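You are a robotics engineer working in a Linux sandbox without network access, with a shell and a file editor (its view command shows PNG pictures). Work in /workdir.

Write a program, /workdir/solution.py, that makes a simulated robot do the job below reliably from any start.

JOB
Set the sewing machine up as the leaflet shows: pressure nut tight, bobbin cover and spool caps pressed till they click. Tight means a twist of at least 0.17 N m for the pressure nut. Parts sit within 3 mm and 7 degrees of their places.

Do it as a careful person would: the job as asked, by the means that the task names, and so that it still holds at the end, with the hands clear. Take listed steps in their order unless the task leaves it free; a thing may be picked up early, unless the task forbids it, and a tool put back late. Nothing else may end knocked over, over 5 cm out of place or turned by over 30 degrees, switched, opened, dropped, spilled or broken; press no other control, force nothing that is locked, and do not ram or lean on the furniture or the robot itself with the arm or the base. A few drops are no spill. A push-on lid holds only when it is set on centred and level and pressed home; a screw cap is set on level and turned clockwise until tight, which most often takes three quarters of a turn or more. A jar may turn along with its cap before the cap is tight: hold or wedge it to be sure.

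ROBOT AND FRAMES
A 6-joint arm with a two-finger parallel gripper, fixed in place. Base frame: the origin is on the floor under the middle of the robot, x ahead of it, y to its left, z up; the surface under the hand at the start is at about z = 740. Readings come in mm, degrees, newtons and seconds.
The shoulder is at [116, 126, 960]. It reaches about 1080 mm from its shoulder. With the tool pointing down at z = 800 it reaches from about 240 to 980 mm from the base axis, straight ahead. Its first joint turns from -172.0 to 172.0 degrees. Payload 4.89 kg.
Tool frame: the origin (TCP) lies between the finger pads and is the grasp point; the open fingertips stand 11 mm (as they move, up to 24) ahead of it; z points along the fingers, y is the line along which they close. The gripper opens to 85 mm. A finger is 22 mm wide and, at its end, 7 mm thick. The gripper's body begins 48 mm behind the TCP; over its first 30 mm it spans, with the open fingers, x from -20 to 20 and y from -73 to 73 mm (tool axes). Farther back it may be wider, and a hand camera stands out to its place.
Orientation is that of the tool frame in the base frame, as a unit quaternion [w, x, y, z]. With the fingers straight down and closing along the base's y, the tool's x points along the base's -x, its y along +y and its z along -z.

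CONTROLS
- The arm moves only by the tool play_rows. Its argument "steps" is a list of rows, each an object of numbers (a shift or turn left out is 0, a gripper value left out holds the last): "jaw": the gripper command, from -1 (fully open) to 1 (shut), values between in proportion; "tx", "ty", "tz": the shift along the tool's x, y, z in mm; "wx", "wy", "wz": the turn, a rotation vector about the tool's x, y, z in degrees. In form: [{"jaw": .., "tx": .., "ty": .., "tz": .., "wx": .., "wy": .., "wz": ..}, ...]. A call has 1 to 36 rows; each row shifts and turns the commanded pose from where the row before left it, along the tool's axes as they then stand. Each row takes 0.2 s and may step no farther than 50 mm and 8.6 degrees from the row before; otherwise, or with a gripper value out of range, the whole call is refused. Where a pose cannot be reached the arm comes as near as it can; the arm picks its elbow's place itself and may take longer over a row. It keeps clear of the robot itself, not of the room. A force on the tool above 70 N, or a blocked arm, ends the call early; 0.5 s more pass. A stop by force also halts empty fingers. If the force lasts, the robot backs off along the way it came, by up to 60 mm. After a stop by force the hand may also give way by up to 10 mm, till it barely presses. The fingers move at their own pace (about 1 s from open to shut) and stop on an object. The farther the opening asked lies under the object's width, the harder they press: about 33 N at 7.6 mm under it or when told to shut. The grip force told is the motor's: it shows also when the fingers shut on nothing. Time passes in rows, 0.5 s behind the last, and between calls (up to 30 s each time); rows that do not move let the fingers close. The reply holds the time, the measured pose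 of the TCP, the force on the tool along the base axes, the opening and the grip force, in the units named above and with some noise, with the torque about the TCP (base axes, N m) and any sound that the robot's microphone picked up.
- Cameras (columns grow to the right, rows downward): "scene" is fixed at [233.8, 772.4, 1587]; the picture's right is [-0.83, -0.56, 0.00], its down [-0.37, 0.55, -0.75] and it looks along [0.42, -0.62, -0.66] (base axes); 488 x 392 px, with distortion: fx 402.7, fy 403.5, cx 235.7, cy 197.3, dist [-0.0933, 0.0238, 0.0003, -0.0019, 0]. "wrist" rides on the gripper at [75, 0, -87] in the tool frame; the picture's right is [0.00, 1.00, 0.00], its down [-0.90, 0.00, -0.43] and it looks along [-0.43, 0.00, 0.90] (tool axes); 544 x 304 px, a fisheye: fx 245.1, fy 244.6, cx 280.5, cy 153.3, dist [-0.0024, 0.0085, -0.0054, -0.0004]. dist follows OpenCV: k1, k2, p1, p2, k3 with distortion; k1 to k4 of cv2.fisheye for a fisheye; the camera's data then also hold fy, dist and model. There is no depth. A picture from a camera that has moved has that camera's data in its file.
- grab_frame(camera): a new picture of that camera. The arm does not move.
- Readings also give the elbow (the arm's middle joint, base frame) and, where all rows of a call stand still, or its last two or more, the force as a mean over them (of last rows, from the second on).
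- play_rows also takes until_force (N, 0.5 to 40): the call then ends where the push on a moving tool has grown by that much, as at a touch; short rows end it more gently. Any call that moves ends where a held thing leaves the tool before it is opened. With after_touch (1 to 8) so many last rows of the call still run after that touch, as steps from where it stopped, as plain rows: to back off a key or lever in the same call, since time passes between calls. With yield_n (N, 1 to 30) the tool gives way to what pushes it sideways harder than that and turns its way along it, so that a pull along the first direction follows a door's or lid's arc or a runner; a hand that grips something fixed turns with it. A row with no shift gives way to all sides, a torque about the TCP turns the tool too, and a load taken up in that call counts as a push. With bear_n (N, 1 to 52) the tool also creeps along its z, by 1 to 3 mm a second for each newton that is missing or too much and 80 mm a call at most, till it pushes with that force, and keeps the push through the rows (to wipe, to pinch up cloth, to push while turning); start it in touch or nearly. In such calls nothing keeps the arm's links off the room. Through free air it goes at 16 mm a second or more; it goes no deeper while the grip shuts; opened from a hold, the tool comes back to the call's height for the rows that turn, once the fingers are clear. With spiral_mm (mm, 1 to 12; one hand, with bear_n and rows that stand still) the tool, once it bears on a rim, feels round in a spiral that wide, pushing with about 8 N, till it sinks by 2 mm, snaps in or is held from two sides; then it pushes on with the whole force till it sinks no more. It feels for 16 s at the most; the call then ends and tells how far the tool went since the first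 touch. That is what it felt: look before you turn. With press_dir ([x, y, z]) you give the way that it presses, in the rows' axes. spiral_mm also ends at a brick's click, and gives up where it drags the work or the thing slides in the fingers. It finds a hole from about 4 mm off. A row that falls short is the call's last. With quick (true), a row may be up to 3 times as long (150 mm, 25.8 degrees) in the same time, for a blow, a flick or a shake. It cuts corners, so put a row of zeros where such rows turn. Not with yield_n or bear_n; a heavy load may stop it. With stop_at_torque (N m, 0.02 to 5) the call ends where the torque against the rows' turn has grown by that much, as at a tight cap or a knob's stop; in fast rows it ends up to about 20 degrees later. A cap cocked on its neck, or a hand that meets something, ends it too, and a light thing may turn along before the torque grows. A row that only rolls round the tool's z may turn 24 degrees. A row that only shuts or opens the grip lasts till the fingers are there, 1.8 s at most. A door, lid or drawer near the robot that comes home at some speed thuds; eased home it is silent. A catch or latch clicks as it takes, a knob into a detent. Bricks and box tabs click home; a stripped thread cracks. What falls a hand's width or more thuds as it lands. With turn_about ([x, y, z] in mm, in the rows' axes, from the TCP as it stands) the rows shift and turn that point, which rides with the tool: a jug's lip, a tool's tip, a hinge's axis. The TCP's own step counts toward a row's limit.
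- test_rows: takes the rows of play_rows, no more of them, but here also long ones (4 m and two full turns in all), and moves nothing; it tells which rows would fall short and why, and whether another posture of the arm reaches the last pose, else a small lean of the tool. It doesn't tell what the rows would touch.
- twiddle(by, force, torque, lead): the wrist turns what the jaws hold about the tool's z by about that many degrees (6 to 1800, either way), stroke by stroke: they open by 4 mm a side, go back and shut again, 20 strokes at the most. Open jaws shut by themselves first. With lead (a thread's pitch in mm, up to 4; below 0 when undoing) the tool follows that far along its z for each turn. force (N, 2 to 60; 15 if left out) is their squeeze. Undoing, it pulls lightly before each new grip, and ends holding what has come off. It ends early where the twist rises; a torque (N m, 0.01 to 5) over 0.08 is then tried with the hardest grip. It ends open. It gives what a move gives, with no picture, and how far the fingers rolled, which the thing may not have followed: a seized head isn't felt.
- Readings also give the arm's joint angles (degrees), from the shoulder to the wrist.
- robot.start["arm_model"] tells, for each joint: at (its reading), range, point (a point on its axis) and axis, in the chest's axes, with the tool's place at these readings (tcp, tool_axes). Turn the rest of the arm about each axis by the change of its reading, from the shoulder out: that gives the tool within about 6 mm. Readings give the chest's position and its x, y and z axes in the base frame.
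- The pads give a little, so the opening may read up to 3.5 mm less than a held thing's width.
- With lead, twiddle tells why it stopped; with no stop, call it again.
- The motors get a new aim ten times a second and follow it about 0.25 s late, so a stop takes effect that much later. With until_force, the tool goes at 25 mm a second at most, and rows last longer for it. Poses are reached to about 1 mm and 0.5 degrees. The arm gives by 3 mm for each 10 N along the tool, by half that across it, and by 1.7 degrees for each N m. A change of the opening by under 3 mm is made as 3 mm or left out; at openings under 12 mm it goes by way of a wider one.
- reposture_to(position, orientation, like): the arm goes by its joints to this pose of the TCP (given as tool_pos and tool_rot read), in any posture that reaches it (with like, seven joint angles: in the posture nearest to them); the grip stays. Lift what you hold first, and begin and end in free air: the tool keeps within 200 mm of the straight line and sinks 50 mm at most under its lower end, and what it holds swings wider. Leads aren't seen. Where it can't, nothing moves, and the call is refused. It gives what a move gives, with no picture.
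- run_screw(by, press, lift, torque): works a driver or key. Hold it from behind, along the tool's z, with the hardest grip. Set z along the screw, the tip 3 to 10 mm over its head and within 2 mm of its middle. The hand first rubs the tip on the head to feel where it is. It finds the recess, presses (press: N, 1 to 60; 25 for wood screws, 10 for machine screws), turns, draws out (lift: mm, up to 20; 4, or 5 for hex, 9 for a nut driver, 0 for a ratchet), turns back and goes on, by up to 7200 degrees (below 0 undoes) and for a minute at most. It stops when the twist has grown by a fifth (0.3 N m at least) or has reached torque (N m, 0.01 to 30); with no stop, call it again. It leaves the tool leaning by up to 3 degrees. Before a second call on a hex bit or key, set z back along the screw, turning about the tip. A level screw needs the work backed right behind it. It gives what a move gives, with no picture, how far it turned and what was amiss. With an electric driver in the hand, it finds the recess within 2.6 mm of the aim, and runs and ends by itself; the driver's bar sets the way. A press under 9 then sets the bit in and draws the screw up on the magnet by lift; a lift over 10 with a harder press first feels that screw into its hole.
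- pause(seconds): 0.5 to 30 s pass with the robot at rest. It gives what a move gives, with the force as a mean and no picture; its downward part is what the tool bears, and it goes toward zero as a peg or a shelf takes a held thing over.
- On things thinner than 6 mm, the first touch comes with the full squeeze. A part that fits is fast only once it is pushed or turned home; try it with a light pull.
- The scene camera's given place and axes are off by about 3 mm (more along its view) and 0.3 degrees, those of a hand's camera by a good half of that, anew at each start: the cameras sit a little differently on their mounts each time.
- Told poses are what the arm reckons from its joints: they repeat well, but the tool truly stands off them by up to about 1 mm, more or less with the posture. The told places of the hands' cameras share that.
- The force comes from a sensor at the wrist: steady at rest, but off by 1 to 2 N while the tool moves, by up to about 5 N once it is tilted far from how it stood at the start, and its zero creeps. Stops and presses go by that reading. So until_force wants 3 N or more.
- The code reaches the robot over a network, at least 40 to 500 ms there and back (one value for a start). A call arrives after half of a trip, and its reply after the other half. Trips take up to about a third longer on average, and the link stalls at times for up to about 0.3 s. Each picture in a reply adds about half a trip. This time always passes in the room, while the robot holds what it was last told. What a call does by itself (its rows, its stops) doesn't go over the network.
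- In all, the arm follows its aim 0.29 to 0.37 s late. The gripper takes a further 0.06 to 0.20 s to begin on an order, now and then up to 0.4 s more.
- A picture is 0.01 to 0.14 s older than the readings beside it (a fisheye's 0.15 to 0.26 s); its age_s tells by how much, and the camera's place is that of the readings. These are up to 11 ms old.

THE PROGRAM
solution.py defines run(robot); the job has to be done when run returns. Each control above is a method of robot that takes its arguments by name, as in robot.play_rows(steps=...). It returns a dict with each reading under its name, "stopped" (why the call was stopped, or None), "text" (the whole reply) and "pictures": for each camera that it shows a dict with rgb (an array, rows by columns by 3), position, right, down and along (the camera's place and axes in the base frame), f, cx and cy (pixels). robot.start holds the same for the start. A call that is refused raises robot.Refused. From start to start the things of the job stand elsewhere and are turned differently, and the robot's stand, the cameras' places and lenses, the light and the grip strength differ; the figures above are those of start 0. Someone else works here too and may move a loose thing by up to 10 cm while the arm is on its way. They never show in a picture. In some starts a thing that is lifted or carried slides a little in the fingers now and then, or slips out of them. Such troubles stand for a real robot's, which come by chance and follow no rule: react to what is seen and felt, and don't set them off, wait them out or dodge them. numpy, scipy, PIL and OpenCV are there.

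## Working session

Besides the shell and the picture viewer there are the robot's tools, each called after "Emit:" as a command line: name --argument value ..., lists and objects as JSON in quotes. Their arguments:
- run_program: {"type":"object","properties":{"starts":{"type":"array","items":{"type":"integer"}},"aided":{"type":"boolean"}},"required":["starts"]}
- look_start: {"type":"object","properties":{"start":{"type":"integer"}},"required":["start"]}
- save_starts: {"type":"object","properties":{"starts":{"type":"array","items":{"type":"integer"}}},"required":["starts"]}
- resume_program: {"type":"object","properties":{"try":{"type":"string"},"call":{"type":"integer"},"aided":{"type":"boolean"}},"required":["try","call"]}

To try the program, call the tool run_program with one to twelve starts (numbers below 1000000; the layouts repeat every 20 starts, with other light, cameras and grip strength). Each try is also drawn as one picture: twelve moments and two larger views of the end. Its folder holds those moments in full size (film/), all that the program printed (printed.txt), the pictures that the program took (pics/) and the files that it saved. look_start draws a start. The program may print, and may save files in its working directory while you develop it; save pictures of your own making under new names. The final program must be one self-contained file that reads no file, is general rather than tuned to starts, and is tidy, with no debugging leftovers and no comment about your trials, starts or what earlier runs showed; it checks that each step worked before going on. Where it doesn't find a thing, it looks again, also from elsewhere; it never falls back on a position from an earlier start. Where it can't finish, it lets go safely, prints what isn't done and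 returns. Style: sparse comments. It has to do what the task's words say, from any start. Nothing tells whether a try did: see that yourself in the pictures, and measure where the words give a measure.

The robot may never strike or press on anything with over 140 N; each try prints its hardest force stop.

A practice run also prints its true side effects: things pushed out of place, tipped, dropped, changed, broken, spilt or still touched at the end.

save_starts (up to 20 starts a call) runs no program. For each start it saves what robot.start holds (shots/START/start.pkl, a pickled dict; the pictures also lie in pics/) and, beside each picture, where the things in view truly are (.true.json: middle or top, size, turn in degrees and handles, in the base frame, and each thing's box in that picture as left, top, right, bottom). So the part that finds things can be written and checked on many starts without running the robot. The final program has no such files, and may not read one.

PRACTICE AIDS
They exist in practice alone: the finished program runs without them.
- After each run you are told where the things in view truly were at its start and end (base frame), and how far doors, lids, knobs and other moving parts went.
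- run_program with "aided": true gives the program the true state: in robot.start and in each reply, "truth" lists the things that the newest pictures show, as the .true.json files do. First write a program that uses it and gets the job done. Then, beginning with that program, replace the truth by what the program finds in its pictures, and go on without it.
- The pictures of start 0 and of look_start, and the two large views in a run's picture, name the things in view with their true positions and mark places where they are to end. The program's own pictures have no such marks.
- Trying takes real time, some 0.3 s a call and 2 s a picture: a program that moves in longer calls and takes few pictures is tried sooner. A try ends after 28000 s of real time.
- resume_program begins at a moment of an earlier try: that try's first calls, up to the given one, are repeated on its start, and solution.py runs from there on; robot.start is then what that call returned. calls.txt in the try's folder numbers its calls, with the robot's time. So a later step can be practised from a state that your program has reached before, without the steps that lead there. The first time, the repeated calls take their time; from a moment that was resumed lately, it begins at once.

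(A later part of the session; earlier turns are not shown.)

```bash
cd /workdir && cat src/job.py
```

```text
# ---------------------------------------------------------------- the job

TIGHT = 0.25
BEHIND_MACHINE = 130, 0, 0
# Tool positions over the board, with a heading and a pitch.
SURVEY = [(-60, 320, 215, 0, 0), (70, 320, 215, 0, 0), (60, 90, 300, -90, 0), (8, 20, 290, -90, 25),
          (8, -10, 290, 0, -20), (8, -70, 290, 0, 25), (8, -60, 290, 90, 0), (70, -130, 300, 90, 0),
          (90, -350, 215, 0, 0), (-60, -350, 215, 0, 0), (-115, 0, 215, 0, 0)]


class Job:
    def __init__(self, robot):
        self.robot = robot
        self.arm = Arm(robot)
        self.correction = Pose()
        self.world = self.mat = None
        self.held = self.plan = None
        self.delivered = self.tight = False
        self.leads = {kind: [] for kind in KINDS}  # where such parts were last known to be

    def blinds(self, view):
        things = [(fingers(view.opening), view.tool)]
        if self.world:
            things += [(MACHINE, self.world.machine)] + [(p.kind.solid, p.pose) for p in self.world.parts if p.seated]
        if self.mat is not None:
            things.append((LEAFLET, self.world.leaflet))
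        return things

    def look(self):
        view = self.arm.look()
        view.correct(self.correction)
        view.hide(self.blinds(view))
        if self.mat is not None:
            view.paint(self.mat)
        return view

    def go(self, tool, opening=None):
        """Move to a pose by a clear way; returns whether there is one."""
        widest = max(self.arm.opening, opening or 0)
        for way in self.world.route(self.arm.aim, tool, widest, self.held):
            if self.arm.reaches(way):
                if opening is not None:
                    self.arm.open_to(opening, wait=False)
                self.arm.follow(way, 35 if self.held else 45)
                return True
        if opening is not None and abs(self.arm.opening - opening) > 3:
            if opening < widest:
                self.arm.open_to(opening)
            if self.go(tool):
                self.arm.open_to(opening)
                return True
        LOG("no way", self.world.board.local(tool.p))  # DEV
        return False

    def reach(self, tool, opening=None):
        if not self.go(tool, opening):
            self.world.failed.append(tool)
            raise Setback("the arm found no clear way")

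    def look_at(self, point, heading=0, heights=(70, 105, 150, 220, 300)):
        headings = [heading + turn for turn in sorted(range(-150, 181, 30), key=abs)]
        for tool in islice(self.world.viewpoints(point, headings, heights), 0, 40, 4):
            if self.go(tool, 85):
                return self.look()
        return None

    def spot_board(self):
        scene = [Picture(self.robot.start["pictures"]["scene"])]
        home = self.arm.aim
        for bearing in None, 0, -50, 50:
            if bearing is not None:
                self.arm.follow([Pose(rot(UP, bearing) @ [600, 0, max(home.p[2], 1180)], down(bearing))])
                scene = [Picture(self.robot.grab_frame(camera="scene")["pictures"]["scene"])]
            board = find_board(scene + [self.look()], 750)
            if board:
                yield board
                yield board @ Pose(R=rot(UP, 180))

    def survey(self):
        """Find the board, the machine, the leaflet and the parts, and calibrate the hand camera on them."""
        for board in self.spot_board():
            world = self.world = World(board, self.arm.links)
            views = []
            for *position, heading, pitch in SURVEY:
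                tool = world.board @ Pose(position, down(heading) @ rot(LEFT, -pitch))
                nearby = (tool + out * unit(tool.p * [1, 1, 0]) + up * UP
                          for out, up in product((0, -40, 40, -80, 80, -130, -180), (0, 50)))
                if any(world.room(pose, 85) > 10 and self.go(pose, 85) for pose in nearby):
                    views.append(self.look())
                    if len(views) <= 2:
                        world.board = fit(views, BOARD, world.board, (15, 15, 1, 0.01, 0.01, 2), (16, 8, 4))
                        world.machine = fit(views, MACHINE, world.board, (15, 15, 0.1, 0.01, 0.01, 2), (16, 8, 4))
            if len(views) < 6:
                continue
            self.correction, world.board, world.machine = calibrate(views, world.board, world.machine)
            LOG("calibrated", VEC(self.correction), VEC(world.board), VEC(world.machine), agreement(views, MACHINE, world.machine))  # DEV
            if agreement(views, MACHINE, world.machine) > 0.5:
                self.mat = mat_colour(views, world.board)
                LOG("save", "cal", ([(p.p, p.R) for p in (self.correction, world.board, world.machine)], self.mat, self.robot.start))  # DEV
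                for view in views:
                    view.paint(self.mat)
                world.find_leaflet(views[:3])
                world.take_stock([step.kind for step in STEPS], views)
                for kind, stands in STANDS.items():
                    self.leads[kind] += [world.board((*at, z + kind.height / 2)) for at, z in stands]
                for part in world.parts:  # DEV
                    LOG("part", "stock", part)  # DEV
                return
        raise GiveUp("the sewing machine wasn't found")

    def guesses(self, kind):
        """Where a part may be: as noted, and then as seen on a sweep that begins where it was last."""
        world = self.world
        for part in sorted((p for p in world.parts if p.kind is kind and not p.seated), key=by_score, reverse=True):
            self.leads[kind].append(part.middle)
            yield part
        leads = self.leads[kind][:-4:-1] or [world.board(BEHIND_MACHINE)]
        spots = sorted(world.board([(x, y, 0) for x, y in product((-130, 130, 300), range(-540, 541, 180))]),
                       key=lambda spot: norm(spot - leads[0]) + MAT.distance(world.board.local(spot)))
        views, found, tried = [], [], []

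        def untried(least):
            for part in sorted(found, key=by_score, reverse=True)[:len(tried) + 3]:
                if part.score > least and all(norm(part.middle - other.middle) > 15 for other in tried):
                    tried.append(part)
                    yield part

        for spot in world.support(np.array(leads + spots)):
            view = self.look_at(spot + 10 * UP, heights=(130, 200, 300))
            if view:
                views.append(view)
                fresh = world.search(kind, views, spot, (190, 190), 8, thorough=True)
                LOG("sweep", world.board.local(spot)[:2].round(), *[f.score for f in fresh[:2]])  # DEV
                found = fresh + [part for part in found if not any(map(part.overlaps, fresh))]
                yield from untried(kind.convincing * (1 if len(views) % 5 else 0.7))

    def approach(self, part, step):
        """Bring the open hand before a part that two close pictures agree on; None if that fails."""
        world, kind = self.world, part.kind
        views, plan, misses = [], None, 0
        for looks in range(8):
            world.parts = [other for other in world.parts if other is not part] + [part]
            plan = world.plan(part, step, plan)
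            if len(views) == 2:
                if plan is None:
                    print(f"{kind.name}: the hand can't get at it")
                    LOG("NOPLAN")  # DEV
                    break
                if max(plan.standoff.gap(self.arm.aim)) < 7 * (looks - 1):
                    return part, plan
            if views and plan:
                self.reach(plan.standoff, plan.opening)
                view = self.look()
            else:
                x, y, _ = -(plan.take if plan else self.arm.aim).R[:, 0] @ world.board.R
                heading = np.degrees(np.arctan2(y, x))
                view = self.look_at(part.middle + UP * max(kind.height / 2 - 10, 0), heading - np.copysign(70, heading))
            if view is None:
                break
            world.parts.remove(part)
            views = [view] + views[:1]
            seen = max([world.examine(kind, part.middle, views, True),
                        *world.search(kind, views, part.middle, (22, 22), 2, thorough=True)], key=by_score)
            if min(seen.score, likeness([view], kind.solid, seen.pose)[0] + 0.1) < 0.8 * kind.convincing:
                LOG("not there", seen.score)  # DEV
                views, misses = [view], misses + 1
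                seen = next(iter(world.search(kind, views, part.middle, (130, 130), 6, thorough=True)), None)
            if not seen or misses > 2 or seen.score < kind.convincing * (1 if len(views) == 2 else 0.8):
                return None
            part = seen
            LOG("part", "seen", part)  # DEV
            world.parts.append(part)
            world.refresh(view, part)
        world.parts.remove(part)
        return None

    def gripping(self):
        width, reply = self.held.kind.width, self.arm.reply
        return width - 4.5 < reply["grip_width"] < width + 2.5 and reply["grip_force"] > 4

    def check_grip(self):
        if not self.gripping():
            raise Setback("it isn't in the fingers as it should be")

    def pick(self, step):
        arm, kind = self.arm, step.kind
        part, plan = next(filter(None, (self.approach(guess, step) for guess in self.guesses(kind))), (None, None))
        if part is None:
            raise GiveUp(f"no {kind.name} was found within the hand's reach")
        LOG("plan", VEC(plan.held.pose), plan.opening, plan.direct, angle(plan.take.axis, -UP))  # DEV
        if max(plan.standoff.gap(arm.aim)) > 7:
            self.reach(plan.standoff, plan.opening)
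        arm.follow([plan.standoff], rest=0)
        if abs(arm.opening - plan.opening) > 2:
            arm.open_to(plan.opening)
        if arm.feel(plan.take.p - arm.aim.p, 6, 3.5):
            if norm(arm.pose.p - plan.take.p) > 4:
                self.world.failed.append(plan.take)
                raise Setback("the fingers met something on the way")
            arm.follow([plan.take + 0.7 * UP], rest=0)
        arm.open_to(plan.held.kind.width - (8 if step.push > 20 else 5.5))
        self.held, self.plan = copy.copy(plan.held), plan
        self.check_grip()
        self.world.parts.remove(part)
        self.leads[kind] = [spot for spot in self.leads[kind] if norm(spot - part.middle) > 25]
        tool = arm.look().tool
        self.held.pose = plan.held.pose = plan.held.pose + (plan.take.p - tool.p) @ tool.R * [1, 0, 1]
        arm.shift(25 * UP, 6)
        self.check_grip()

    def see_held(self, view):
        """Note whether the part has slid or swung in the fingers since it was taken."""
        kind, expected = self.held.kind, view.tool @ self.plan.held.pose
        pivot = view.tool @ Pose((0, 0, fingertip(kind.width) - 4))
        upright = Pose(pivot.p, np.stack([np.cross(pivot.R[:, 1], UP), pivot.R[:, 1], UP], 1))
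        options = [Part(kind, expected, likeness([view], kind.solid, expected)[0])]
        LOG("part", "held 0", options[0])  # DEV
        slides = np.arange(-1, 10)
        for pitch in 0, -10, 10, -20, 20, -32, 32:
            pose = pivot @ Pose(R=rot(LEFT, pitch)) @ pivot.inverse @ expected
            pose += -UP * slides[(likeness([view], kind.solid, pose, np.outer(slides, -UP)) - 0.01 * slides).argmax()]
            pose = fit([view], kind.solid, pose, (0.01, 0.01, 2, 0.01, 4 if pitch else 0.01, 0.01), (3, 2, 2), upright)
            options.append(Part(kind, pose, likeness([view], kind.solid, pose)[0] - (0.2 if pitch else 0.08)))
        LOG("part", "held z", options[1], (options[1].pose.p - expected.p) @ upright.R, max(options[2:], key=by_score).score)  # DEV
        best = max(options, key=by_score)
        moved = best.score > PLAUSIBLE and max(best.pose.gap(expected)) > 1.7
        self.held.pose = view.tool.inverse @ best.pose if moved else self.plan.held.pose

    def see_machine(self, view):
        """The machine's pose as the seats in this picture show it."""
        world = self.world
        moved = fit([view], MACHINE, world.machine, (10, 10, 0.01, 0.002, 0.002, 3), (16, 8, 4, 2))
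        poses = [fit([view], SEATS, pose, (0.3, 0.3, 0.01, 0.002, 0.002, 0.01), (3, 2)) for pose in (world.machine, moved)]
        LOG("machine", VEC(world.machine.inverse @ poses[0])[[0, 1]], VEC(world.machine.inverse @ moved)[[0, 1, 5]])  # DEV
        if max(moved.gap(world.machine)) > 2.5 and agreement([view], MACHINE, moved) > agreement([view], MACHINE, poses[0]) + 0.15:
            world.machine = moved
            return poses[1]
        return poses[0]

    def foot(self):
        """The held part's height over the mat."""
        return self.world.machine.local(self.arm.pose(self.held.pose.p))[2]

    def let_go(self, rise):
        self.arm.open_to(self.held.kind.width + LOOSE)
        self.held = None
        self.arm.shift(rise * UP)

    def put_down(self, kind):
        _, goal = self.world.to_free_spot(self.held, self.arm.pose.p)
        if goal is None:
            raise Setback("there is no free spot on the mat")
        self.reach(goal @ self.held.pose.inverse + HOVER * UP)
        self.arm.feel(-(HOVER + 4) * UP, 3.5, 1.2)
        if angle(goal.axis, UP) > 60:
            self.world.failed.append(self.plan.take)
        self.note_loose(kind, self.held.kind.middle(goal))
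        self.let_go(STANDOFF)

    def line_up(self, step, aside):
        """Hold the part just over its seat, aside by so much along the fingers' width; False if the grip forbids it."""
        world = self.world
        for _ in range(3):
            goal = next(filter(None, (world.to_seat(self.held, step, short=short)[1] for short in (0, 1.5))), None)
            if goal is None or angle(self.held.pose.axis, -UP) > step.kind.max_pitch + 8:
                return False
            over = Pose((*step.at, step.hover), world.machine.R.T @ goal.R)
            self.reach(world.machine @ over @ self.held.pose.inverse)
            self.check_grip()
            view = self.look()
            self.see_held(view)
            view.hide(self.blinds(view) + [(step.kind.solid, view.tool @ self.held.pose)])
            tool = self.see_machine(view) @ over @ self.held.pose.inverse
            if tool.gap(view.tool)[1] < 3:
                self.arm.follow([tool + aside * np.cross(tool.R[:, 1], UP)], 8, 0)
                return True
        return False

    def note_foot(self, height):
        """The held part was felt to reach at least this far down: allow for a slide in the fingers."""
        slide = self.foot() - height
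        if slide > 3:
            LOG("slid", slide)  # DEV
            self.held.pose = self.plan.held.pose = self.held.pose + -slide * UP @ self.arm.pose.R

    def hemmed_in(self):
        """Whether the held part meets something on both sides, as it does once it is in its seat."""
        arm, middle = self.arm, self.arm.aim
        for side in 6, -6:
            met = arm.feel(side * middle.R[:, 1], 3, 0.35)
            arm.follow([middle], rest=0)
            if not met:
                return False
        return True

    def lower(self, step, search):
        """Feel the part into its seat; returns whether it went in."""
        arm = self.arm
        inside = max(step.entry - 4, step.release)
        if arm.feel((inside - step.hover) * UP, 4, 1.1) and (search or step.kind is not COVER):
            found = self.hemmed_in()
            LOG("hemmed", found, self.foot())  # DEV
            if not found:
                self.note_foot(step.entry)
                found = "sank" in (arm.bear(9, 3, spiral_mm=3) or "") or self.hemmed_in()
                LOG("spiral", found, self.foot())  # DEV
            if not found:
                return False
            self.note_foot(inside)
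        if self.foot() > step.release + 0.7 and not step.push:
            arm.feel((step.release - self.foot()) * UP, 5, 2.5)
        if step.push:
            arm.feel((step.home - self.foot() - 1 - GIVE * step.push) * UP, step.push, 1.5)
            arm.ease_off()
        if step.clicks and not self.clicked():
            arm.bear(step.push, 12)
        LOG("lowered", self.foot())  # DEV
        self.check_grip()
        return self.clicked() or search if step.kind is COVER else self.foot() < inside + 2 or self.hemmed_in()

    def press(self, step, force):
        """Press on a part in its seat with the fingertips; returns how high it stands over its place."""
        opening = 10 if step.kind in (EMPTY_BOBBIN, FELT, *SPOOLS) else 0
        top = step.home + step.kind.height
        options = []
        for pitch, heading in product((0, 11, -11), range(0, 360, 15)):
            R = down(heading) @ rot(LEFT, -pitch)
            tool = self.world.seat(step, top) @ Pose(UP * abs(pitch) / 8 - fingertip(opening) * R[:, 2], R)
            room = self.world.room(tool + 3 * UP, opening, fine=8)
            options.append((self.world.awkwardness(tool) - 3 * min(room, 8) + 1000 * (room < 0), tool))
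        _, tool = min(options, key=first)
        rise = max(step.entry - top, 0) + 16
        self.reach(tool + rise * UP, opening)
        self.arm.open_to(opening)
        if self.arm.feel(-(rise + 4) * UP, 4, 1.5):
            self.arm.bear(force, 12)
        proud = (self.arm.pose.p - tool.p)[2]
        LOG("pressed", proud)  # DEV
        self.arm.shift((rise + HOVER) * UP)
        return proud

    def see_seated(self, step):
        """How high the part stands over its place; None if it isn't seen there."""
        rises = np.arange(-1, step.entry - step.home + 4, 0.5)
        pose, views = self.world.seat(step, step.home), []
        for heading in -90 if step.at == RACE else 0, -50:
            view = self.look_at(pose(UP * step.kind.height), heading, (55, 80, 110, 150))
            if view:
                views.append(view)
                pose = self.see_machine(view) @ Pose((*step.at, step.home), rot(UP, 90))
                scores = likeness(views, step.kind.solid, pose, np.outer(rises, UP))
                LOG("part", "seated", Part(step.kind, pose, scores.max()), rises[scores.argmax()])  # DEV
                if scores.max() > 0.7 * step.kind.convincing and rises[scores.argmax()] <= 2.5:
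                    break
        return rises[scores.argmax()] if views and scores.max() > 0.5 * step.kind.convincing else None

    def tighten(self):
        """Run the nut down until the twist rises to what is asked, and try it once more."""
        arm, centred, stops = self.arm, self.arm.pose, []
        for _ in range(7):
            stopped = arm.read(self.robot.twiddle(by=45 if stops and stops[-1] else 720, force=30, torque=TIGHT, lead=1))
            stops.append("torque asked" in (stopped or ""))
            arm.aim = arm.pose
            arm.open_to(arm.opening, wait=False)
            arm.follow([centred + UP * (arm.pose.p - centred.p)[2]], rest=0)
            if sum(stops) > 1:
                break
        self.tight = any(stops)

    def clicked(self):
        return "snap" in self.arm.sounds or "click" in self.arm.sounds

    def deliver(self, step):
        """Put the held part into its seat, or else down on the mat for a better grip."""
        self.arm.sounds = ""
        for attempt, aside in enumerate((0, 0, 1, -1) if self.plan.direct else ()):
            if not self.line_up(step, aside):
                break
            if self.lower(step, attempt > 0):
                if step.kind is NUT:
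                    self.tighten()
                self.delivered = True
                self.let_go(max(step.entry - step.release, step.kind.height / 2) + 15)
                return
            self.arm.shift((step.hover - self.foot()) * UP, 6)
        self.put_down(step.kind)

    def retighten(self, step, proud):
        height, depth = NUT.holds[0]
        z = step.home + max(proud - 1, 0) + height - depth + fingertip(NUT.width)
        tools = [self.world.seat(step, z) @ Pose(R=down(heading)) for heading in range(0, 360, 15)]
        self.reach(min(tools, key=self.world.awkwardness) + HOVER * UP, NUT.width + 12)
        self.arm.feel(-HOVER * UP, 6, 2)
        self.tighten()
        self.arm.shift(HOVER * UP)

    def confirm(self, step):
        """Whether the part is home, after pressing or turning it there if need be."""
        if step.push and not step.clicks:
            return abs(self.press(step, 40)) < 2.5 or abs(self.press(step, 52)) < 2.5
        proud = self.see_seated(step)
        if proud is None or step.kind is SPRING:
            return proud is not None or step.clicks and self.clicked()
        if step.kind is NUT:
            if proud > 3 or not self.tight:
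                self.retighten(step, proud)
            return self.tight
        for force in (40, 52) if step.clicks else (12,):
            if proud > 2.5 or step.clicks and not self.clicked():
                proud = self.press(step, force)
        if step.clicks and not self.clicked():
            print(f"{step.kind.name}: no click was heard")
            return abs(proud) < 0.7
        return abs(proud) <= 2.5

    def note_loose(self, kind, point):
        self.world.parts.append(Part(kind, Pose(self.world.support(point)), 1))

    def collect_itself(self, step):
        """After a setback: see whether the part is still held, and back away from whatever is near."""
        arm = self.arm
        arm.read(self.robot.pause(seconds=0.5))
        arm.aim = arm.pose
        if self.held and not self.gripping():
            part = Part(self.held.kind, arm.pose @ self.held.pose)
            self.plan.direct = False
            if arm.reply["grip_force"] < 4 or arm.opening < 2 or norm(arm.pose.p - self.plan.take.p) < 5:
                self.held = None
                self.delivered = norm(self.world.seat(step, 0).local(part.middle)[:2]) < 15
                if not self.delivered and not any(map(part.overlaps, self.world.parts)):
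                    self.note_loose(step.kind, part.middle)
                arm.open_to(max(arm.opening, part.kind.width) + LOOSE)
        if self.world.room(arm.aim, arm.opening, held=self.held) < 10:
            backs = [arm.aim + 30 * way for way in (-arm.aim.axis, UP)]
            arm.follow([max(backs, key=lambda pose: self.world.room(pose, arm.opening, held=self.held))], 10, 0)

    def do(self, step):
        world = self.world
        world.failed.clear()
        self.delivered = shaken = False
        for _ in range(12):
            try:
                if shaken:
                    shaken = False
                    self.collect_itself(step)
                if not self.delivered:
                    if not self.held:
                        self.pick(step)
                    self.deliver(step)
                if self.delivered:
                    home = world.seat(step, step.home)
                    if self.confirm(step):
                        world.parts.append(Part(step.kind, home, 1, seated=True))
                        return
                    self.delivered = False
                    self.note_loose(step.kind, home.p)
            except (Setback, self.robot.Refused) as setback:
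                print(f"{step.kind.name}: {setback}")
                LOG("SETBACK", str(setback))  # DEV
                shaken = True
        raise GiveUp(f"the {step.kind.name} couldn't be fitted")

    def withdraw(self, step):
        """Set down what the hand may still hold, and leave it clear of the machine."""
        for _ in range(3):
            try:
                self.collect_itself(step)
                if self.held:
                    self.put_down(step.kind)
                if any(self.go(self.world.board @ Pose((x, 0, 400), down(0)), 85) for x in (-100, -40, -160)):
                    return
            except (Setback, self.robot.Refused) as setback:
                print(f"withdrawing: {setback}")
        print("The hand couldn't withdraw.")


def run(robot):
    job, left = Job(robot), list(STEPS)
    LOG("job", job)  # DEV
    try:
        job.survey()
        for step in STEPS:
            LOG("STEP", step.kind.name)  # DEV
            job.do(step)
            left.remove(step)
    except (GiveUp, Setback, robot.Refused) as trouble:
        print(f"Stopped: {trouble}")
    if job.world:
        job.withdraw((left or STEPS)[0])
    print("Not done: " + ", ".join(step.kind.name for step in left) if left else "The sewing machine is set up.")
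```

```bash
cd /workdir && cat src/plan.py src/find.py
```

```text
# ---------------------------------------------------------------- planning

STANDOFF, HOVER, LOOSE = 42, 22, 5


@dataclass(eq=False)
class Plan:
    take: Pose  # the tool at the grasp
    held: Part  # the part in the tool's frame
    opening: float
    direct: bool  # on to the seat, or first to a free spot for a better grip

    @property
    def standoff(self):
        return self.take + -STANDOFF * self.take.axis


class World(Scene):
    """How the arm gets round what stands there."""

    def __init__(self, board, links):
        super().__init__(board)
        self.links = links
        self.failed = []

    def seat(self, step, z, spin=90):
        return self.machine @ Pose((*step.at, z), rot(UP, spin))

    def room(self, tool, opening, target=None, held=None, fine=1):
        """Room to spare round the arm in mm, below 0 where it would touch; room at the fingertips counts fine times."""
        solved = self.links.solve(tool)
        if solved is None:
            return -99.0
        points, keep = hand_points(round(opening))
        spheres = [(tool(points), keep), solved[2:]]
        if held:
            spheres.append(((tool @ held.pose)(held.kind.solid.hull), np.ones(len(held.kind.solid.hull))))
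        points, keep = joined(spheres)
        flat = self.board.local(points)
        clutter = 25 * ((abs(flat[:, :2]) > MAT.high[:2] + 60).any(1) & (keep > 1))
        if (flat[:, 2] - keep - clutter).min() < TABLE_Z or BOARD.clearance(flat, keep, 1.0).min() < 0:
            return -1.0
        gaps = np.minimum(LEAFLET.clearance(self.leaflet.local(points), keep + 6),
                          MACHINE.clearance(self.machine.local(points), keep))
        for part in self.parts:
            near = norm(points - part.middle) - keep < 60
            if near.any():
                gap = part.kind.solid.distance(part.pose.local(points[near])) - keep[near]
                if part is not target:
                    gaps[near] = np.minimum(gaps[near], gap - (0 if part.seated else 1.5))
                elif gap.min() < 0:
                    return gap.min()
        return min((gaps * np.where(keep > 1, 1, fine)).min(), solved[1])

    def wriggle(self, pose, z, clear):
        """Small shifts and leans that lead from a pose up to a height and into easy reach."""
        moves = [(2, 1), *product((0, 1, 3, 4), (-1, 1))]
        frontier, seen = [(0, (0,) * 5, [pose])], set()
        while frontier and len(seen) < 60:
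            frontier.sort(key=first)
            _, steps, way = frontier.pop(0)
            if steps in seen or len(way) > 1 and not clear(*way[-2:]):
                continue
            seen.add(steps)
            if len(way) > 1 and way[-1].p[2] >= z and self.links.solve(way[-1])[1] > 20:
                return way[1:]
            for axis, sign in moves:
                after = tuple(n + sign * (k == axis) for k, n in enumerate(steps))
                there = Pose(pose.p + 25 * np.array(after[:3]), turned(np.radians([*after[3:], 0]) * 7) @ pose.R)
                slack = (self.links.solve(there) or (0, -99))[1]
                if slack > 0:
                    frontier.append((max(z - there.p[2], 0) + 2 * max(30 - slack, 0) + 4 * len(way), after, way + [there]))
        return []

    def route(self, start, goal, opening, held=None):
        """Ways from start to goal, as lists of waypoints."""
        ends = [self.room(pose, opening, held=held) for pose in (start, goal)]

        def clear(a, b):
            for pose in self.links.between(a, b, 18, 12):
                wanted = min(12, *[min(room, 12) - 2 + 0.08 * max(norm(pose.p - end.p) - 40, 0)
                                   for room, end in zip(ends, (start, goal))])
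                if self.room(pose, opening, held=held) < max(wanted, min(ends[0] - 2, 0)):
                    return False
            return True

        def climb(pose, z):
            top = Pose([*pose.p[:2], max(z, pose.p[2])], turned(-swing(-pose.axis)) @ pose.R)
            if self.room(top, opening, held=held) > 10:
                for bend in Pose(top.p, pose.R), pose + UP * min(top.p[2] - pose.p[2], 30):
                    if clear(pose, bend) and clear(bend, top):
                        return [bend, top]
            way, short = self.wriggle(pose, z, clear), [pose]
            while way:
                k = next(k for k in reversed(range(len(way))) if k == 0 or clear(short[-1], way[k]))
                way, short = way[k + 1:], short + [way[k]]
            return short[1:]

        if ends[1] < 0:
            return
        if norm((start.p - goal.p)[:2]) < 160 and clear(start, goal):
            yield [goal]
        for height in 120, 215, 300, 350, 410:
            up = climb(start, self.board.p[2] + height)
            back = up and climb(goal, self.board.p[2] + height)
            if back and clear(up[-1], back[-1]):
                way = [start, *up, *back[::-1], goal]
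                yield [b for a, b in zip(way, way[1:]) if max(a.gap(b)) > 0.01]

    def awkwardness(self, tool, leaning=0.7):
        """A cost for leaning and for twisting the wrist; infinite out of reach and where it went wrong before."""
        solved = self.links.solve(tool)
        if solved is None or solved[1] < 4 or any(off < 60 and askew < 12 for off, askew in map(tool.gap, self.failed)):
            return np.inf
        return leaning * angle(tool.axis, -UP) + abs(solved[0] - np.degrees(np.arctan2(tool.p[1], tool.p[0]))) / 15

    def viewpoints(self, point, headings, heights):
        """Tool poses that show the point from nearby, the best first."""
        for height, pitch, heading in product(heights, (0, 18, -18, 35, -35), headings):
            R = self.board.R @ down(heading) @ rot(LEFT, -pitch)
            tool = Pose(point - R[:, 2] * height, R)
            eye = self.machine.local(tool(MOUNT.p))
            if (self.awkwardness(tool) < np.inf and self.room(tool, 85) > 10
                    and MACHINE.hit(eye, self.machine.local([point]) - eye) > 0.9):
                yield tool

    def delivery(self, held, goals, rise, target=None):
        """The goal that a held part is lowered to and left at most easily, with its cost; (inf, None) if none."""
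        options = [(cost + self.awkwardness(goal @ held.pose.inverse + rise * UP), goal) for cost, goal in goals]
        best = np.inf, None
        for cost, goal in sorted(options, key=first):
            if cost >= best[0]:
                break
            tool, room = goal @ held.pose.inverse, 10
            for z in spaced(0, rise, 25):
                room = min(room, self.room(tool + z * UP, held.kind.width + LOOSE, target, fine=8)) if room >= 0 else room
            if room >= 0:
                best = min(best, (cost + 3 * (10 - room), goal), key=first)
        return best

    def to_seat(self, held, step, target=None, short=0):
        spins = range(0, 360, 15) if step.kind.round else (90, 270)
        return self.delivery(held, [(0, self.seat(step, step.release + short, spin)) for spin in spins],
                             step.hover - step.release, target)

    def handy(self, spot):
        """Whether the arm can come straight down on a spot in most headings."""
        solved = [self.links.solve(Pose(spot + 24 * UP, down(yaw))) for yaw in range(0, 360, 90)]
        _, slack, spheres, radii = max(filter(None, solved), key=itemgetter(1), default=(0, 0, None, None))
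        return slack > 15 and min(FITTED.clearance(self.machine.local(spheres), radii).min(),
                                  LEAFLET.clearance(self.leaflet.local(spheres), radii).min()) > 12

    def to_free_spot(self, held, near, target=None):
        """A place on the mat to set a held part down on, as upright as the grip allows."""
        kind = held.kind
        spots = self.board(level_grid(100, 390, 26).reshape(-1, 3))
        flat = self.board.local(spots)
        free = np.min([MACHINE.distance(self.machine.local(spots)) - 25, 880 - norm(spots[:, :2]),
                       *[piece.distance(flat) for piece in BOARD.pieces[1:]],
                       *[part.kind.solid.distance(part.pose.local(spots)) for part in self.parts if part is not target]], 0)
        costs = norm(spots - near) / 30 + np.maximum(kind.radius + 32 - free, 0)
        best = list(islice((k for k in np.argsort(costs) if free[k] > kind.radius + 8 and self.handy(spots[k])), 4))
        for tilt in kind.stances:
            R = min(rot(LEFT, tilt), rot(LEFT, -tilt), key=lambda R: R[2] @ held.pose.R[2])
            foot = Pose(-UP * (kind.solid.hull @ R[2]).min() - R[:, 2] * [1, 1, 0] * kind.height / 2, R)
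            goals = [(costs[k], Pose(spots[k], rot(UP, spin)) @ foot) for k, spin in product(best, range(0, 360, 30))]
            cost, goal = self.delivery(held, goals, HOVER, target)
            if goal:
                return cost + 2 * tilt, goal
        return np.inf, None

    def plan(self, part, step, like=None):
        """The easiest way to take a part toward its seat, or None."""
        kind, options = part.kind, []
        tilt = angle(part.pose.axis, UP)
        poses = [part.pose, kind.flipped(part.pose)] if kind.reversible else [part.pose]
        if kind is COVER and tilt > 90:
            kind, poses = UPTURNED_COVER, [kind.flipped(part.pose)]
        # Of a part that has toppled off the mat, the end toward the mat is its foot.
        poses.sort(key=lambda pose: MAT.distance(self.board.local(pose.p) * [1, 1, 0]) - 100 * pose.axis[2])
        pitches = 0, 11, -11, 20, -20, 30, -30, 45, -45, 60, -60, 75, -75, 90, -90, 135, -135
        for (rank, (height, depth)), pitch, aside in product(enumerate(kind.holds), pitches, (0, 6.5, -6.5)):
            R = down(0) @ rot(LEFT, -pitch)
            grip = Pose(height * UP - R @ [aside, 0, fingertip(kind.width) - depth], R)
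            held = Part(kind, grip.inverse)
            for (flip, pose), spin in product(enumerate(poses), range(0, 360, 15 if kind.round else 180)):
                take = pose @ Pose(R=rot(UP, spin)) @ grip
                at_low_corner = aside * take.R[2, 0] < -1
                if take.axis[2] < -0.6 and (pose.axis[2] > -0.5 or not kind.reversible) and (at_low_corner or not aside):
                    cost = 0.8 * abs(pitch) + 8 * rank + 5 * abs(aside) + 90 * flip + 0.7 * angle(take.axis, -UP)
                    cost += 60 * abs(take.R[2, 1]) + (like is not None and 10 * (take.gap(like.take)[1] > 7))
                    options.append((cost, take, held, abs(pitch) <= kind.max_pitch and (tilt + 4) % 90 < 8))

        @lru_cache(None)
        def onward(held, direct):
            cost = self.to_seat(held, step, part)[0] if direct else np.inf
            return (cost, True) if cost < np.inf else (70 + self.to_free_spot(held, part.middle, part)[0], False)

        best = np.inf, None
        for cost, take, held, direct in sorted(options, key=first):
            if cost >= best[0]:
                break
            cost += self.awkwardness(take, leaning=0)
            for extra in (14, 7) if cost < best[0] else ():
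                room = 10
                for back in 0, STANDOFF / 2, STANDOFF:
                    if room >= 0:
                        room = min(room, self.room(take + -back * take.axis, kind.width + extra, part, fine=3))
                if room >= 0 and self.room(take, kind.width + 3, part) >= 0 and self.room(take + 25 * UP, kind.width + 3, part) >= 0:
                    further, direct = onward(held, direct)
                    total = cost + further + 3 * (10 - room) + 2 * (14 - extra)
                    best = min(best, (total, Plan(take, held, kind.width + extra, direct)), key=first)
                    break
        return best[1]


def likeness(views, solid, pose, shifts=np.zeros((1, 3))):
    """How well the pictures show the solid, by edges and by paint, for each shift of the pose; 1 at best."""
    middle = pose(solid.hull.mean(0))
    size = norm(pose(solid.hull) - middle).max() * 1.2 + 1.5
    grid = np.dstack(np.meshgrid(*[np.linspace(-size, size, 22)] * 2)).reshape(-1, 2)
    total, weights, shown = np.zeros(len(shifts)), 1e-12, 0
    for view in views:
        trace = Trace(view, solid, pose)
        if trace.share < 0.3:
            continue
        moves = np.float32(view.project(middle + shifts) - view.project(middle))[:, None]
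        thin = slice(None, None, 1 + len(trace.pixels) // 130)
        grain = sample(view.grain, np.float32(trace.pixels[thin]) + moves)
        edges = np.tensordot(grain, doubled(trace.normals[thin])) / grain.shape[1]

        points = middle + grid @ turned(swing(unit(view.pos - middle)))[:, :2].T
        pixels = np.float32(view.project(points))
        eye, rays = pose.local(view.pos), (points - view.pos) @ pose.R
        hits = np.array([piece.hit(eye, rays) for piece in solid.pieces])
        on = hits.min(0) < np.inf
        spots = eye + rays * np.where(on, hits.min(0), 1)[:, None]
        seen = view.sees(pose(spots), pixels)
        patches = {}
        for k, piece in enumerate(solid.pieces):
            mine = seen & on & (hits.argmin(0) == k)
            hole = mine & (norm(spots[:, :2]) < piece.bore + 0.2) & (piece.bore > 0 and piece.paint not in ("black", "red"))
            for paint, mask in (piece.paint, mine & ~hole), ("hole", hole):
                if paint and mask.any():
                    patches[paint] = patches.get(paint, False) | mask
        around = seen & ~on & cv2.dilate(np.uint8(on).reshape(22, 22), np.ones((5, 5))).astype(bool).ravel()
        colours, shares = 0, 1e-9
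        for paint, mask in patches.items():
            rating = sample(view.paints[paint], pixels[mask] + moves).mean(1)
            if paint not in ("hole", "wood") and around.any():
                rating -= np.maximum(sample(view.paints[paint], pixels[around] + moves), 0).mean(1)
            share = mask.sum() / (mask.sum() + 20)
            colours, shares = colours + share * rating, shares + share
        weight = trace.share ** 2 / norm(middle - view.pos) ** 2
        total, weights = total + weight * (0.65 * edges + 0.35 * colours / shares), weights + weight
        shown += trace.share
    return total / weights * min(0.4 + shown, 1)


def likeness_beside(views, solid, pose):
    """The best likeness next to the pose; it is high where the picture only shows some long edge."""
    ways = spokes(8) @ rot(UP, np.degrees(np.arctan2(pose.axis[1], pose.axis[0]))).T
    return likeness(views, solid, pose, ways * np.ptp(pose(solid.hull) @ ways.T, axis=0)[:, None]).max()


def level_grid(half_x, half_y, pitch):
    return np.dstack(np.meshgrid(spaced(-half_x, half_x, pitch), spaced(-half_y, half_y, pitch), 0, indexing="ij"))


def best_shift(views, solid, pose, reach):
    shifts = level_grid(reach, reach, reach / 5.9).reshape(-1, 3)
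    scores = likeness(views, solid, pose, shifts)
    return scores.max(), pose + shifts[scores.argmax()]


def find_board(views, level):
    """The green mat on the wooden table, with its front toward the robot; None if it doesn't show."""
    points = level_grid(900, 1300, 6) + [500, 0, level]
    mat = table = 0
    for view in views:
        pixels = view.project(points)
        light, red, yellow = np.moveaxis(sample(view.tone, pixels), 2, 0)
        known = view.sees(points, pixels) & (light > 4.4)
        mat = mat + known * np.minimum(ramp(red + yellow, 0.4, 0.25), ramp(1.15 * yellow - red, 0.05, 0.15))
        table = table + known * ramp(red + yellow, 0.2, 0.4)
    patch, found = level_grid(500, 500, 6), []
    for yaw in range(0, 180, 3):
        R = rot(UP, yaw)
        off = (abs(patch @ R)[..., :2] - MAT.high[:2]).max(2)
        bands = (mat, (off < 0) & (off > -50)), (table, (off > 0) & (off < 40))
        votes = sum(cv2.filter2D(np.float32(np.clip(image, -1, 1)), -1, band / band.sum(), borderType=cv2.BORDER_CONSTANT)
                    for image, band in bands)
        found.append((votes.max() / 2, yaw, Pose(points.reshape(-1, 3)[votes.argmax()], R)))
    votes, _, board = max(found)
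    LOG("board votes", float(votes))  # DEV
    if board.R[:, 0] @ board.p < 0:
        board = board @ Pose(R=rot(UP, 180))
    return fit(views, Solid(MAT), board, [10, 10, 0.3, 0.01, 0.01, 3], (8, 4)) if votes > 0.4 else None


def mat_colour(views, board):
    points = board(level_grid(135, 410, 12).reshape(-1, 3))
    seen = [sample(view.tone, view.project(points))[view.sees(points, view.project(points))] for view in views]
    return np.median(np.concatenate(seen), 0)


FLAT, LYING, LEANING = (4, 4, 0.03, 0.01, 0.01, 15), (4, 4, 0.2, 0.3, 0.3, 15), (4, 4, 2, 8, 8, 15)
STOOD = 0.15, 0.15, 0.05, 0.15, 0.15, 0.01
PLAUSIBLE, ODD = 0.25, 0.05
UPT = 0.2


@dataclass(eq=False)
class Part:
    kind: Kind
    pose: Pose
    score: float = 0.0
    seated: bool = False

    @property
    def middle(self):
        return self.kind.middle(self.pose)

    def overlaps(self, other):
        return min(a.kind.solid.distance(a.pose.local(b.middle)) for a, b in ((self, other), (other, self))) < 4


class Scene:
    """What stands where."""

    def __init__(self, board):
        self.board = self.machine = board
        self.leaflet = board @ Pose((160, 275, TABLE_Z), rot(LEFT, 30))  # as near as it can stand, till it is seen
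        self.parts = []

    def find_leaflet(self, views):
        guesses = [self.board @ Pose((x, y, TABLE_Z), rot(UP, yaw) @ rot(LEFT, 30))
                   for x, y, yaw in product((200, 245), (245, 300), range(-16, 17, 8))]
        pose = max((fit(views, LEAFLET, guess, [15, 25, 0.1, 0.01, 0.01, 4], (24, 12, 6, 3)) for guess in guesses),
                   key=lambda pose: likeness(views, LEAFLET, pose)[0])
        LOG("leaflet", self.board.local(pose.p), likeness(views, LEAFLET, pose))  # DEV
        if likeness(views, LEAFLET, pose)[0] > 0.45:
            self.leaflet = pose

    def support(self, points):
        """The points dropped onto the table, the mat or the machine's bed."""
        def over(box, pose):
            return (abs(pose.local(points)[..., :2]) < box.high[:2]).all(-1)

        base, bed = MACHINE.pieces[:2]
        z = np.select([over(bed, self.machine), over(base, self.machine), over(MAT, self.board)],
                      [BED_Z, base.high[2], 0], TABLE_Z)
        return points * [1, 1, 0] + (z + self.board.p[2])[..., None] * UP

    def rests(self, kind, spot):
        """The ways for a part to lie at a spot, each as a pose, a leeway and a doubt."""
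        def laid(R, z):
            return Pose([*spot[:2], z - (kind.solid.hull @ R[2]).min()] - R[:, 2] * [1, 1, 0] * kind.height / 2, R)

        x, y, _ = self.board.local(spot)
        for at, z in STANDS.get(kind, []):
            if np.hypot(x - at[0], y - at[1]) < 12:
                return [(self.board @ Pose((*at, z)), STOOD, -0.15)]
        beyond, outward = max((abs(x) - MAT.high[0], AHEAD * np.sign(x)), (abs(y) - MAT.high[1], LEFT * np.sign(y)), key=first)
        outward = self.board.R @ outward
        floors = np.unique(self.support(spot + np.outer([-1, 0, 1], outward) * (kind.radius + 4))[:, 2])
        turns = [rot(UP, yaw) for yaw in ([0] if kind.round else range(0, 180, 15))]
        ways = [(laid(R, z), FLAT, ODD * (kind is PIN)) for R, z in product(turns, floors)]
        if kind.height < 20:
            if -8 < beyond < kind.radius + 8:
                ways += [(laid(rot(np.cross(UP, outward), tilt) @ R, floors[0]), LEANING, 0.02)
                         for tilt, R in product((28, 43) if kind.round else [20], turns)]
            ways += ([(laid(rot(side, 25), floors[-1]), LEANING, 0.08) for side in spokes(6)] if kind.round else
                     [(laid(R, floors[-1] + 6), LEANING, 0.03) for R in turns])
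        if kind is PIN:
            ways += [(laid(rot(side, 77), floors[0]), LEANING, ODD) for side in spokes(36)]
        if kind is COVER:
            ways += [(laid(R @ rot(LEFT, tilt), z), LEANING, UPT) for R, z, tilt in product(turns, floors, (160, 180, 200))]
        elif not kind.reversible:
            ways += [(laid(rot(LEFT, 180), z), FLAT, ODD) for z in floors]
        if kind not in (COVER, FELT):
            sides = spokes(36 if kind is PIN else 16)
            tilt, leeway = (119, LEANING) if kind is CAP else (90, LYING)
            ways += [(laid(rot(side, tilt), z), leeway, 0 if kind in SPOOLS else ODD + 0.01)
                     for side, z in product(sides[:len(sides) // (1 + kind.reversible)], floors)]
        return ways

    def unrest(self, kind, pose):
        """By how many mm a part would sink in, or lack support on some side."""
        points = pose(kind.solid.hull)
        flat = self.board.local(points)
        gaps = np.min([flat[:, 2] - TABLE_Z, BOARD.distance(flat), MACHINE.distance(self.machine.local(points))], 0)
        sides = (points - kind.middle(pose)) @ spokes(8).T > -3
        return max(-gaps.min(), *[gaps[side].min() - 1 for side in sides.T])

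    def among_edges(self, point):
        """Whether the machine, the leaflet or the table's rim is near; their edges can look like a lying rod."""
        above = point + np.outer(range(0, 260, 20), UP)
        return (MACHINE.distance(self.machine.local(point)) < 20 or LEAFLET.distance(self.leaflet.local(above)).min() < 30
                or self.board.local(point)[0] < -230)

    def shows(self, view, spot):
        return view.sees(spot, view.project(spot)) and all(
            part.kind.solid.hit(part.pose.local(view.pos), [spot - view.pos] @ part.pose.R) > 1
            for part in self.parts if norm(part.middle - spot) < 70)

    def examine(self, kind, spot, views, thorough):
        """The best account of what lies at the spot as a part of that kind."""
        views = [view for view in views if self.shows(view, spot)]
        views = sorted(views, key=lambda view: norm(view.pos - spot))[:3]
        tried = [(*best_shift(views, kind.solid, pose, 1 if leeway is STOOD else 8 + kind.height / 4), leeway, doubt)
                 for pose, leeway, doubt in self.rests(kind, spot) if thorough or doubt < ODD]
        best = Part(kind, Pose(spot), -1)
        for way in {t[2:] for t in tried}:
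            for score, pose, leeway, doubt in sorted((t for t in tried if t[2:] == way), key=first)[-2:]:
                if score > 0.08:
                    pose = fit(views, kind.solid, pose, leeway, (5, 3, 2) if kind.round else (7, 5, 3, 2), Pose(kind.middle(pose)))
                    if leeway is not STOOD:
                        doubt += np.clip(0.05 * (self.unrest(kind, pose) - 1), 0, 0.25)
                        if "chrome" in kind.paints:
                            doubt += max(likeness_beside(views, kind.solid, pose) - 0.1, 0)
                            doubt += 0.25 * (leeway is not FLAT and self.among_edges(kind.middle(pose)))
                    best = max(best, Part(kind, pose, likeness(views, kind.solid, pose)[0] - doubt), key=by_score)
        return best

    def search(self, kind, views, centre, spans, count, thorough=False):
        """Parts of a kind within the spans round the centre, the likeliest first; known parts are passed over."""
        points = self.support(centre + level_grid(*np.add(spans, 50), 2.5) @ self.board.R.T)
        points += UP * 0.7 * min(kind.height, kind.width)
        votes, weights = 0, 1e-12
        for view in views:
            pixels = view.project(points)
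            weight = view.sees(points, pixels) / norm(points - view.pos) ** 3
            rating = np.max([sample(view.paints[paint], pixels) for paint in kind.paints], 0)
            votes, weights = votes + weight * np.maximum(rating, 0), weights + weight
        blobs = ndimage.white_tophat(ndimage.grey_closing(votes / weights, 3), int(kind.radius) + 7)
        blobs = np.subtract(*[cv2.GaussianBlur(blobs, (0, 0), max(kind.radius, 6) * k) for k in (0.2, 0.5)])
        peaks = (blobs == ndimage.maximum_filter(blobs, 7)) & (blobs > 0.02)
        if "chrome" in kind.paints:
            peaks &= abs(MAT.distance(self.board.local(points) * [1, 1, 0]) - 4) > 3.9
        spots = [self.board((*at, z + 10)) for at, z in STANDS.get(kind, [])]
        spots = [spot for spot in [*spots, *points[peaks][np.argsort(-blobs[peaks])]]
                 if (abs((spot - centre) @ self.board.R)[:2] < spans).all()
                 and all(part.kind.solid.distance(part.pose.local(spot)) > 4 for part in self.parts)]
        found = [self.examine(kind, spot, views, thorough) for spot in spots[:count]]
        return sorted((part for part in found if not any(map(part.overlaps, self.parts))), key=by_score, reverse=True)

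    def take_stock(self, wanted, views, thorough=False):
        """Look all over the board for the wanted kinds, and note those that are found."""
        wanted = list(wanted)
        for count, batch in ((4, (CASE, NUT, FELT, TEAL_SPOOL, PINK_SPOOL)), (10, (COVER, FULL_BOBBIN, EMPTY_BOBBIN, CAP)),
                             (2 + 8 * thorough, [PIN]), (12, [SPRING])):
            found = [part for kind in batch if kind in wanted
                     for part in self.search(kind, views, self.board.p, (230, 500), count, thorough)]
            for part in sorted(found, key=by_score, reverse=True):
                if part.kind in wanted and part.score > PLAUSIBLE and not any(map(part.overlaps, self.parts)):
                    wanted.remove(part.kind)
                    self.parts.append(part)
            self.rivals = getattr(self, "rivals", []) + found  # DEV

    def refresh(self, view, busy):
        """Follow up the loose parts, but for the busy one, that the picture no longer shows where they were."""
        for part in [part for part in self.parts if not part.seated and part is not busy and part.kind is not PIN]:
            self.parts.remove(part)
            if (norm(part.middle - view.pos) < 260 and self.shows(view, part.middle)
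                    and Trace(view, part.kind.solid, part.pose).share > 0.8
                    and likeness([view], part.kind.solid, part.pose)[0] < 0.15):
                found = self.search(part.kind, [view], part.middle, (120, 120), 3)
                LOG("gone", part.kind.name, *[np.r_[f.middle, f.score] for f in found[:1]])  # DEV
                part = next((other for other in found if other.score > part.kind.convincing), part)
            self.parts.append(part)
```

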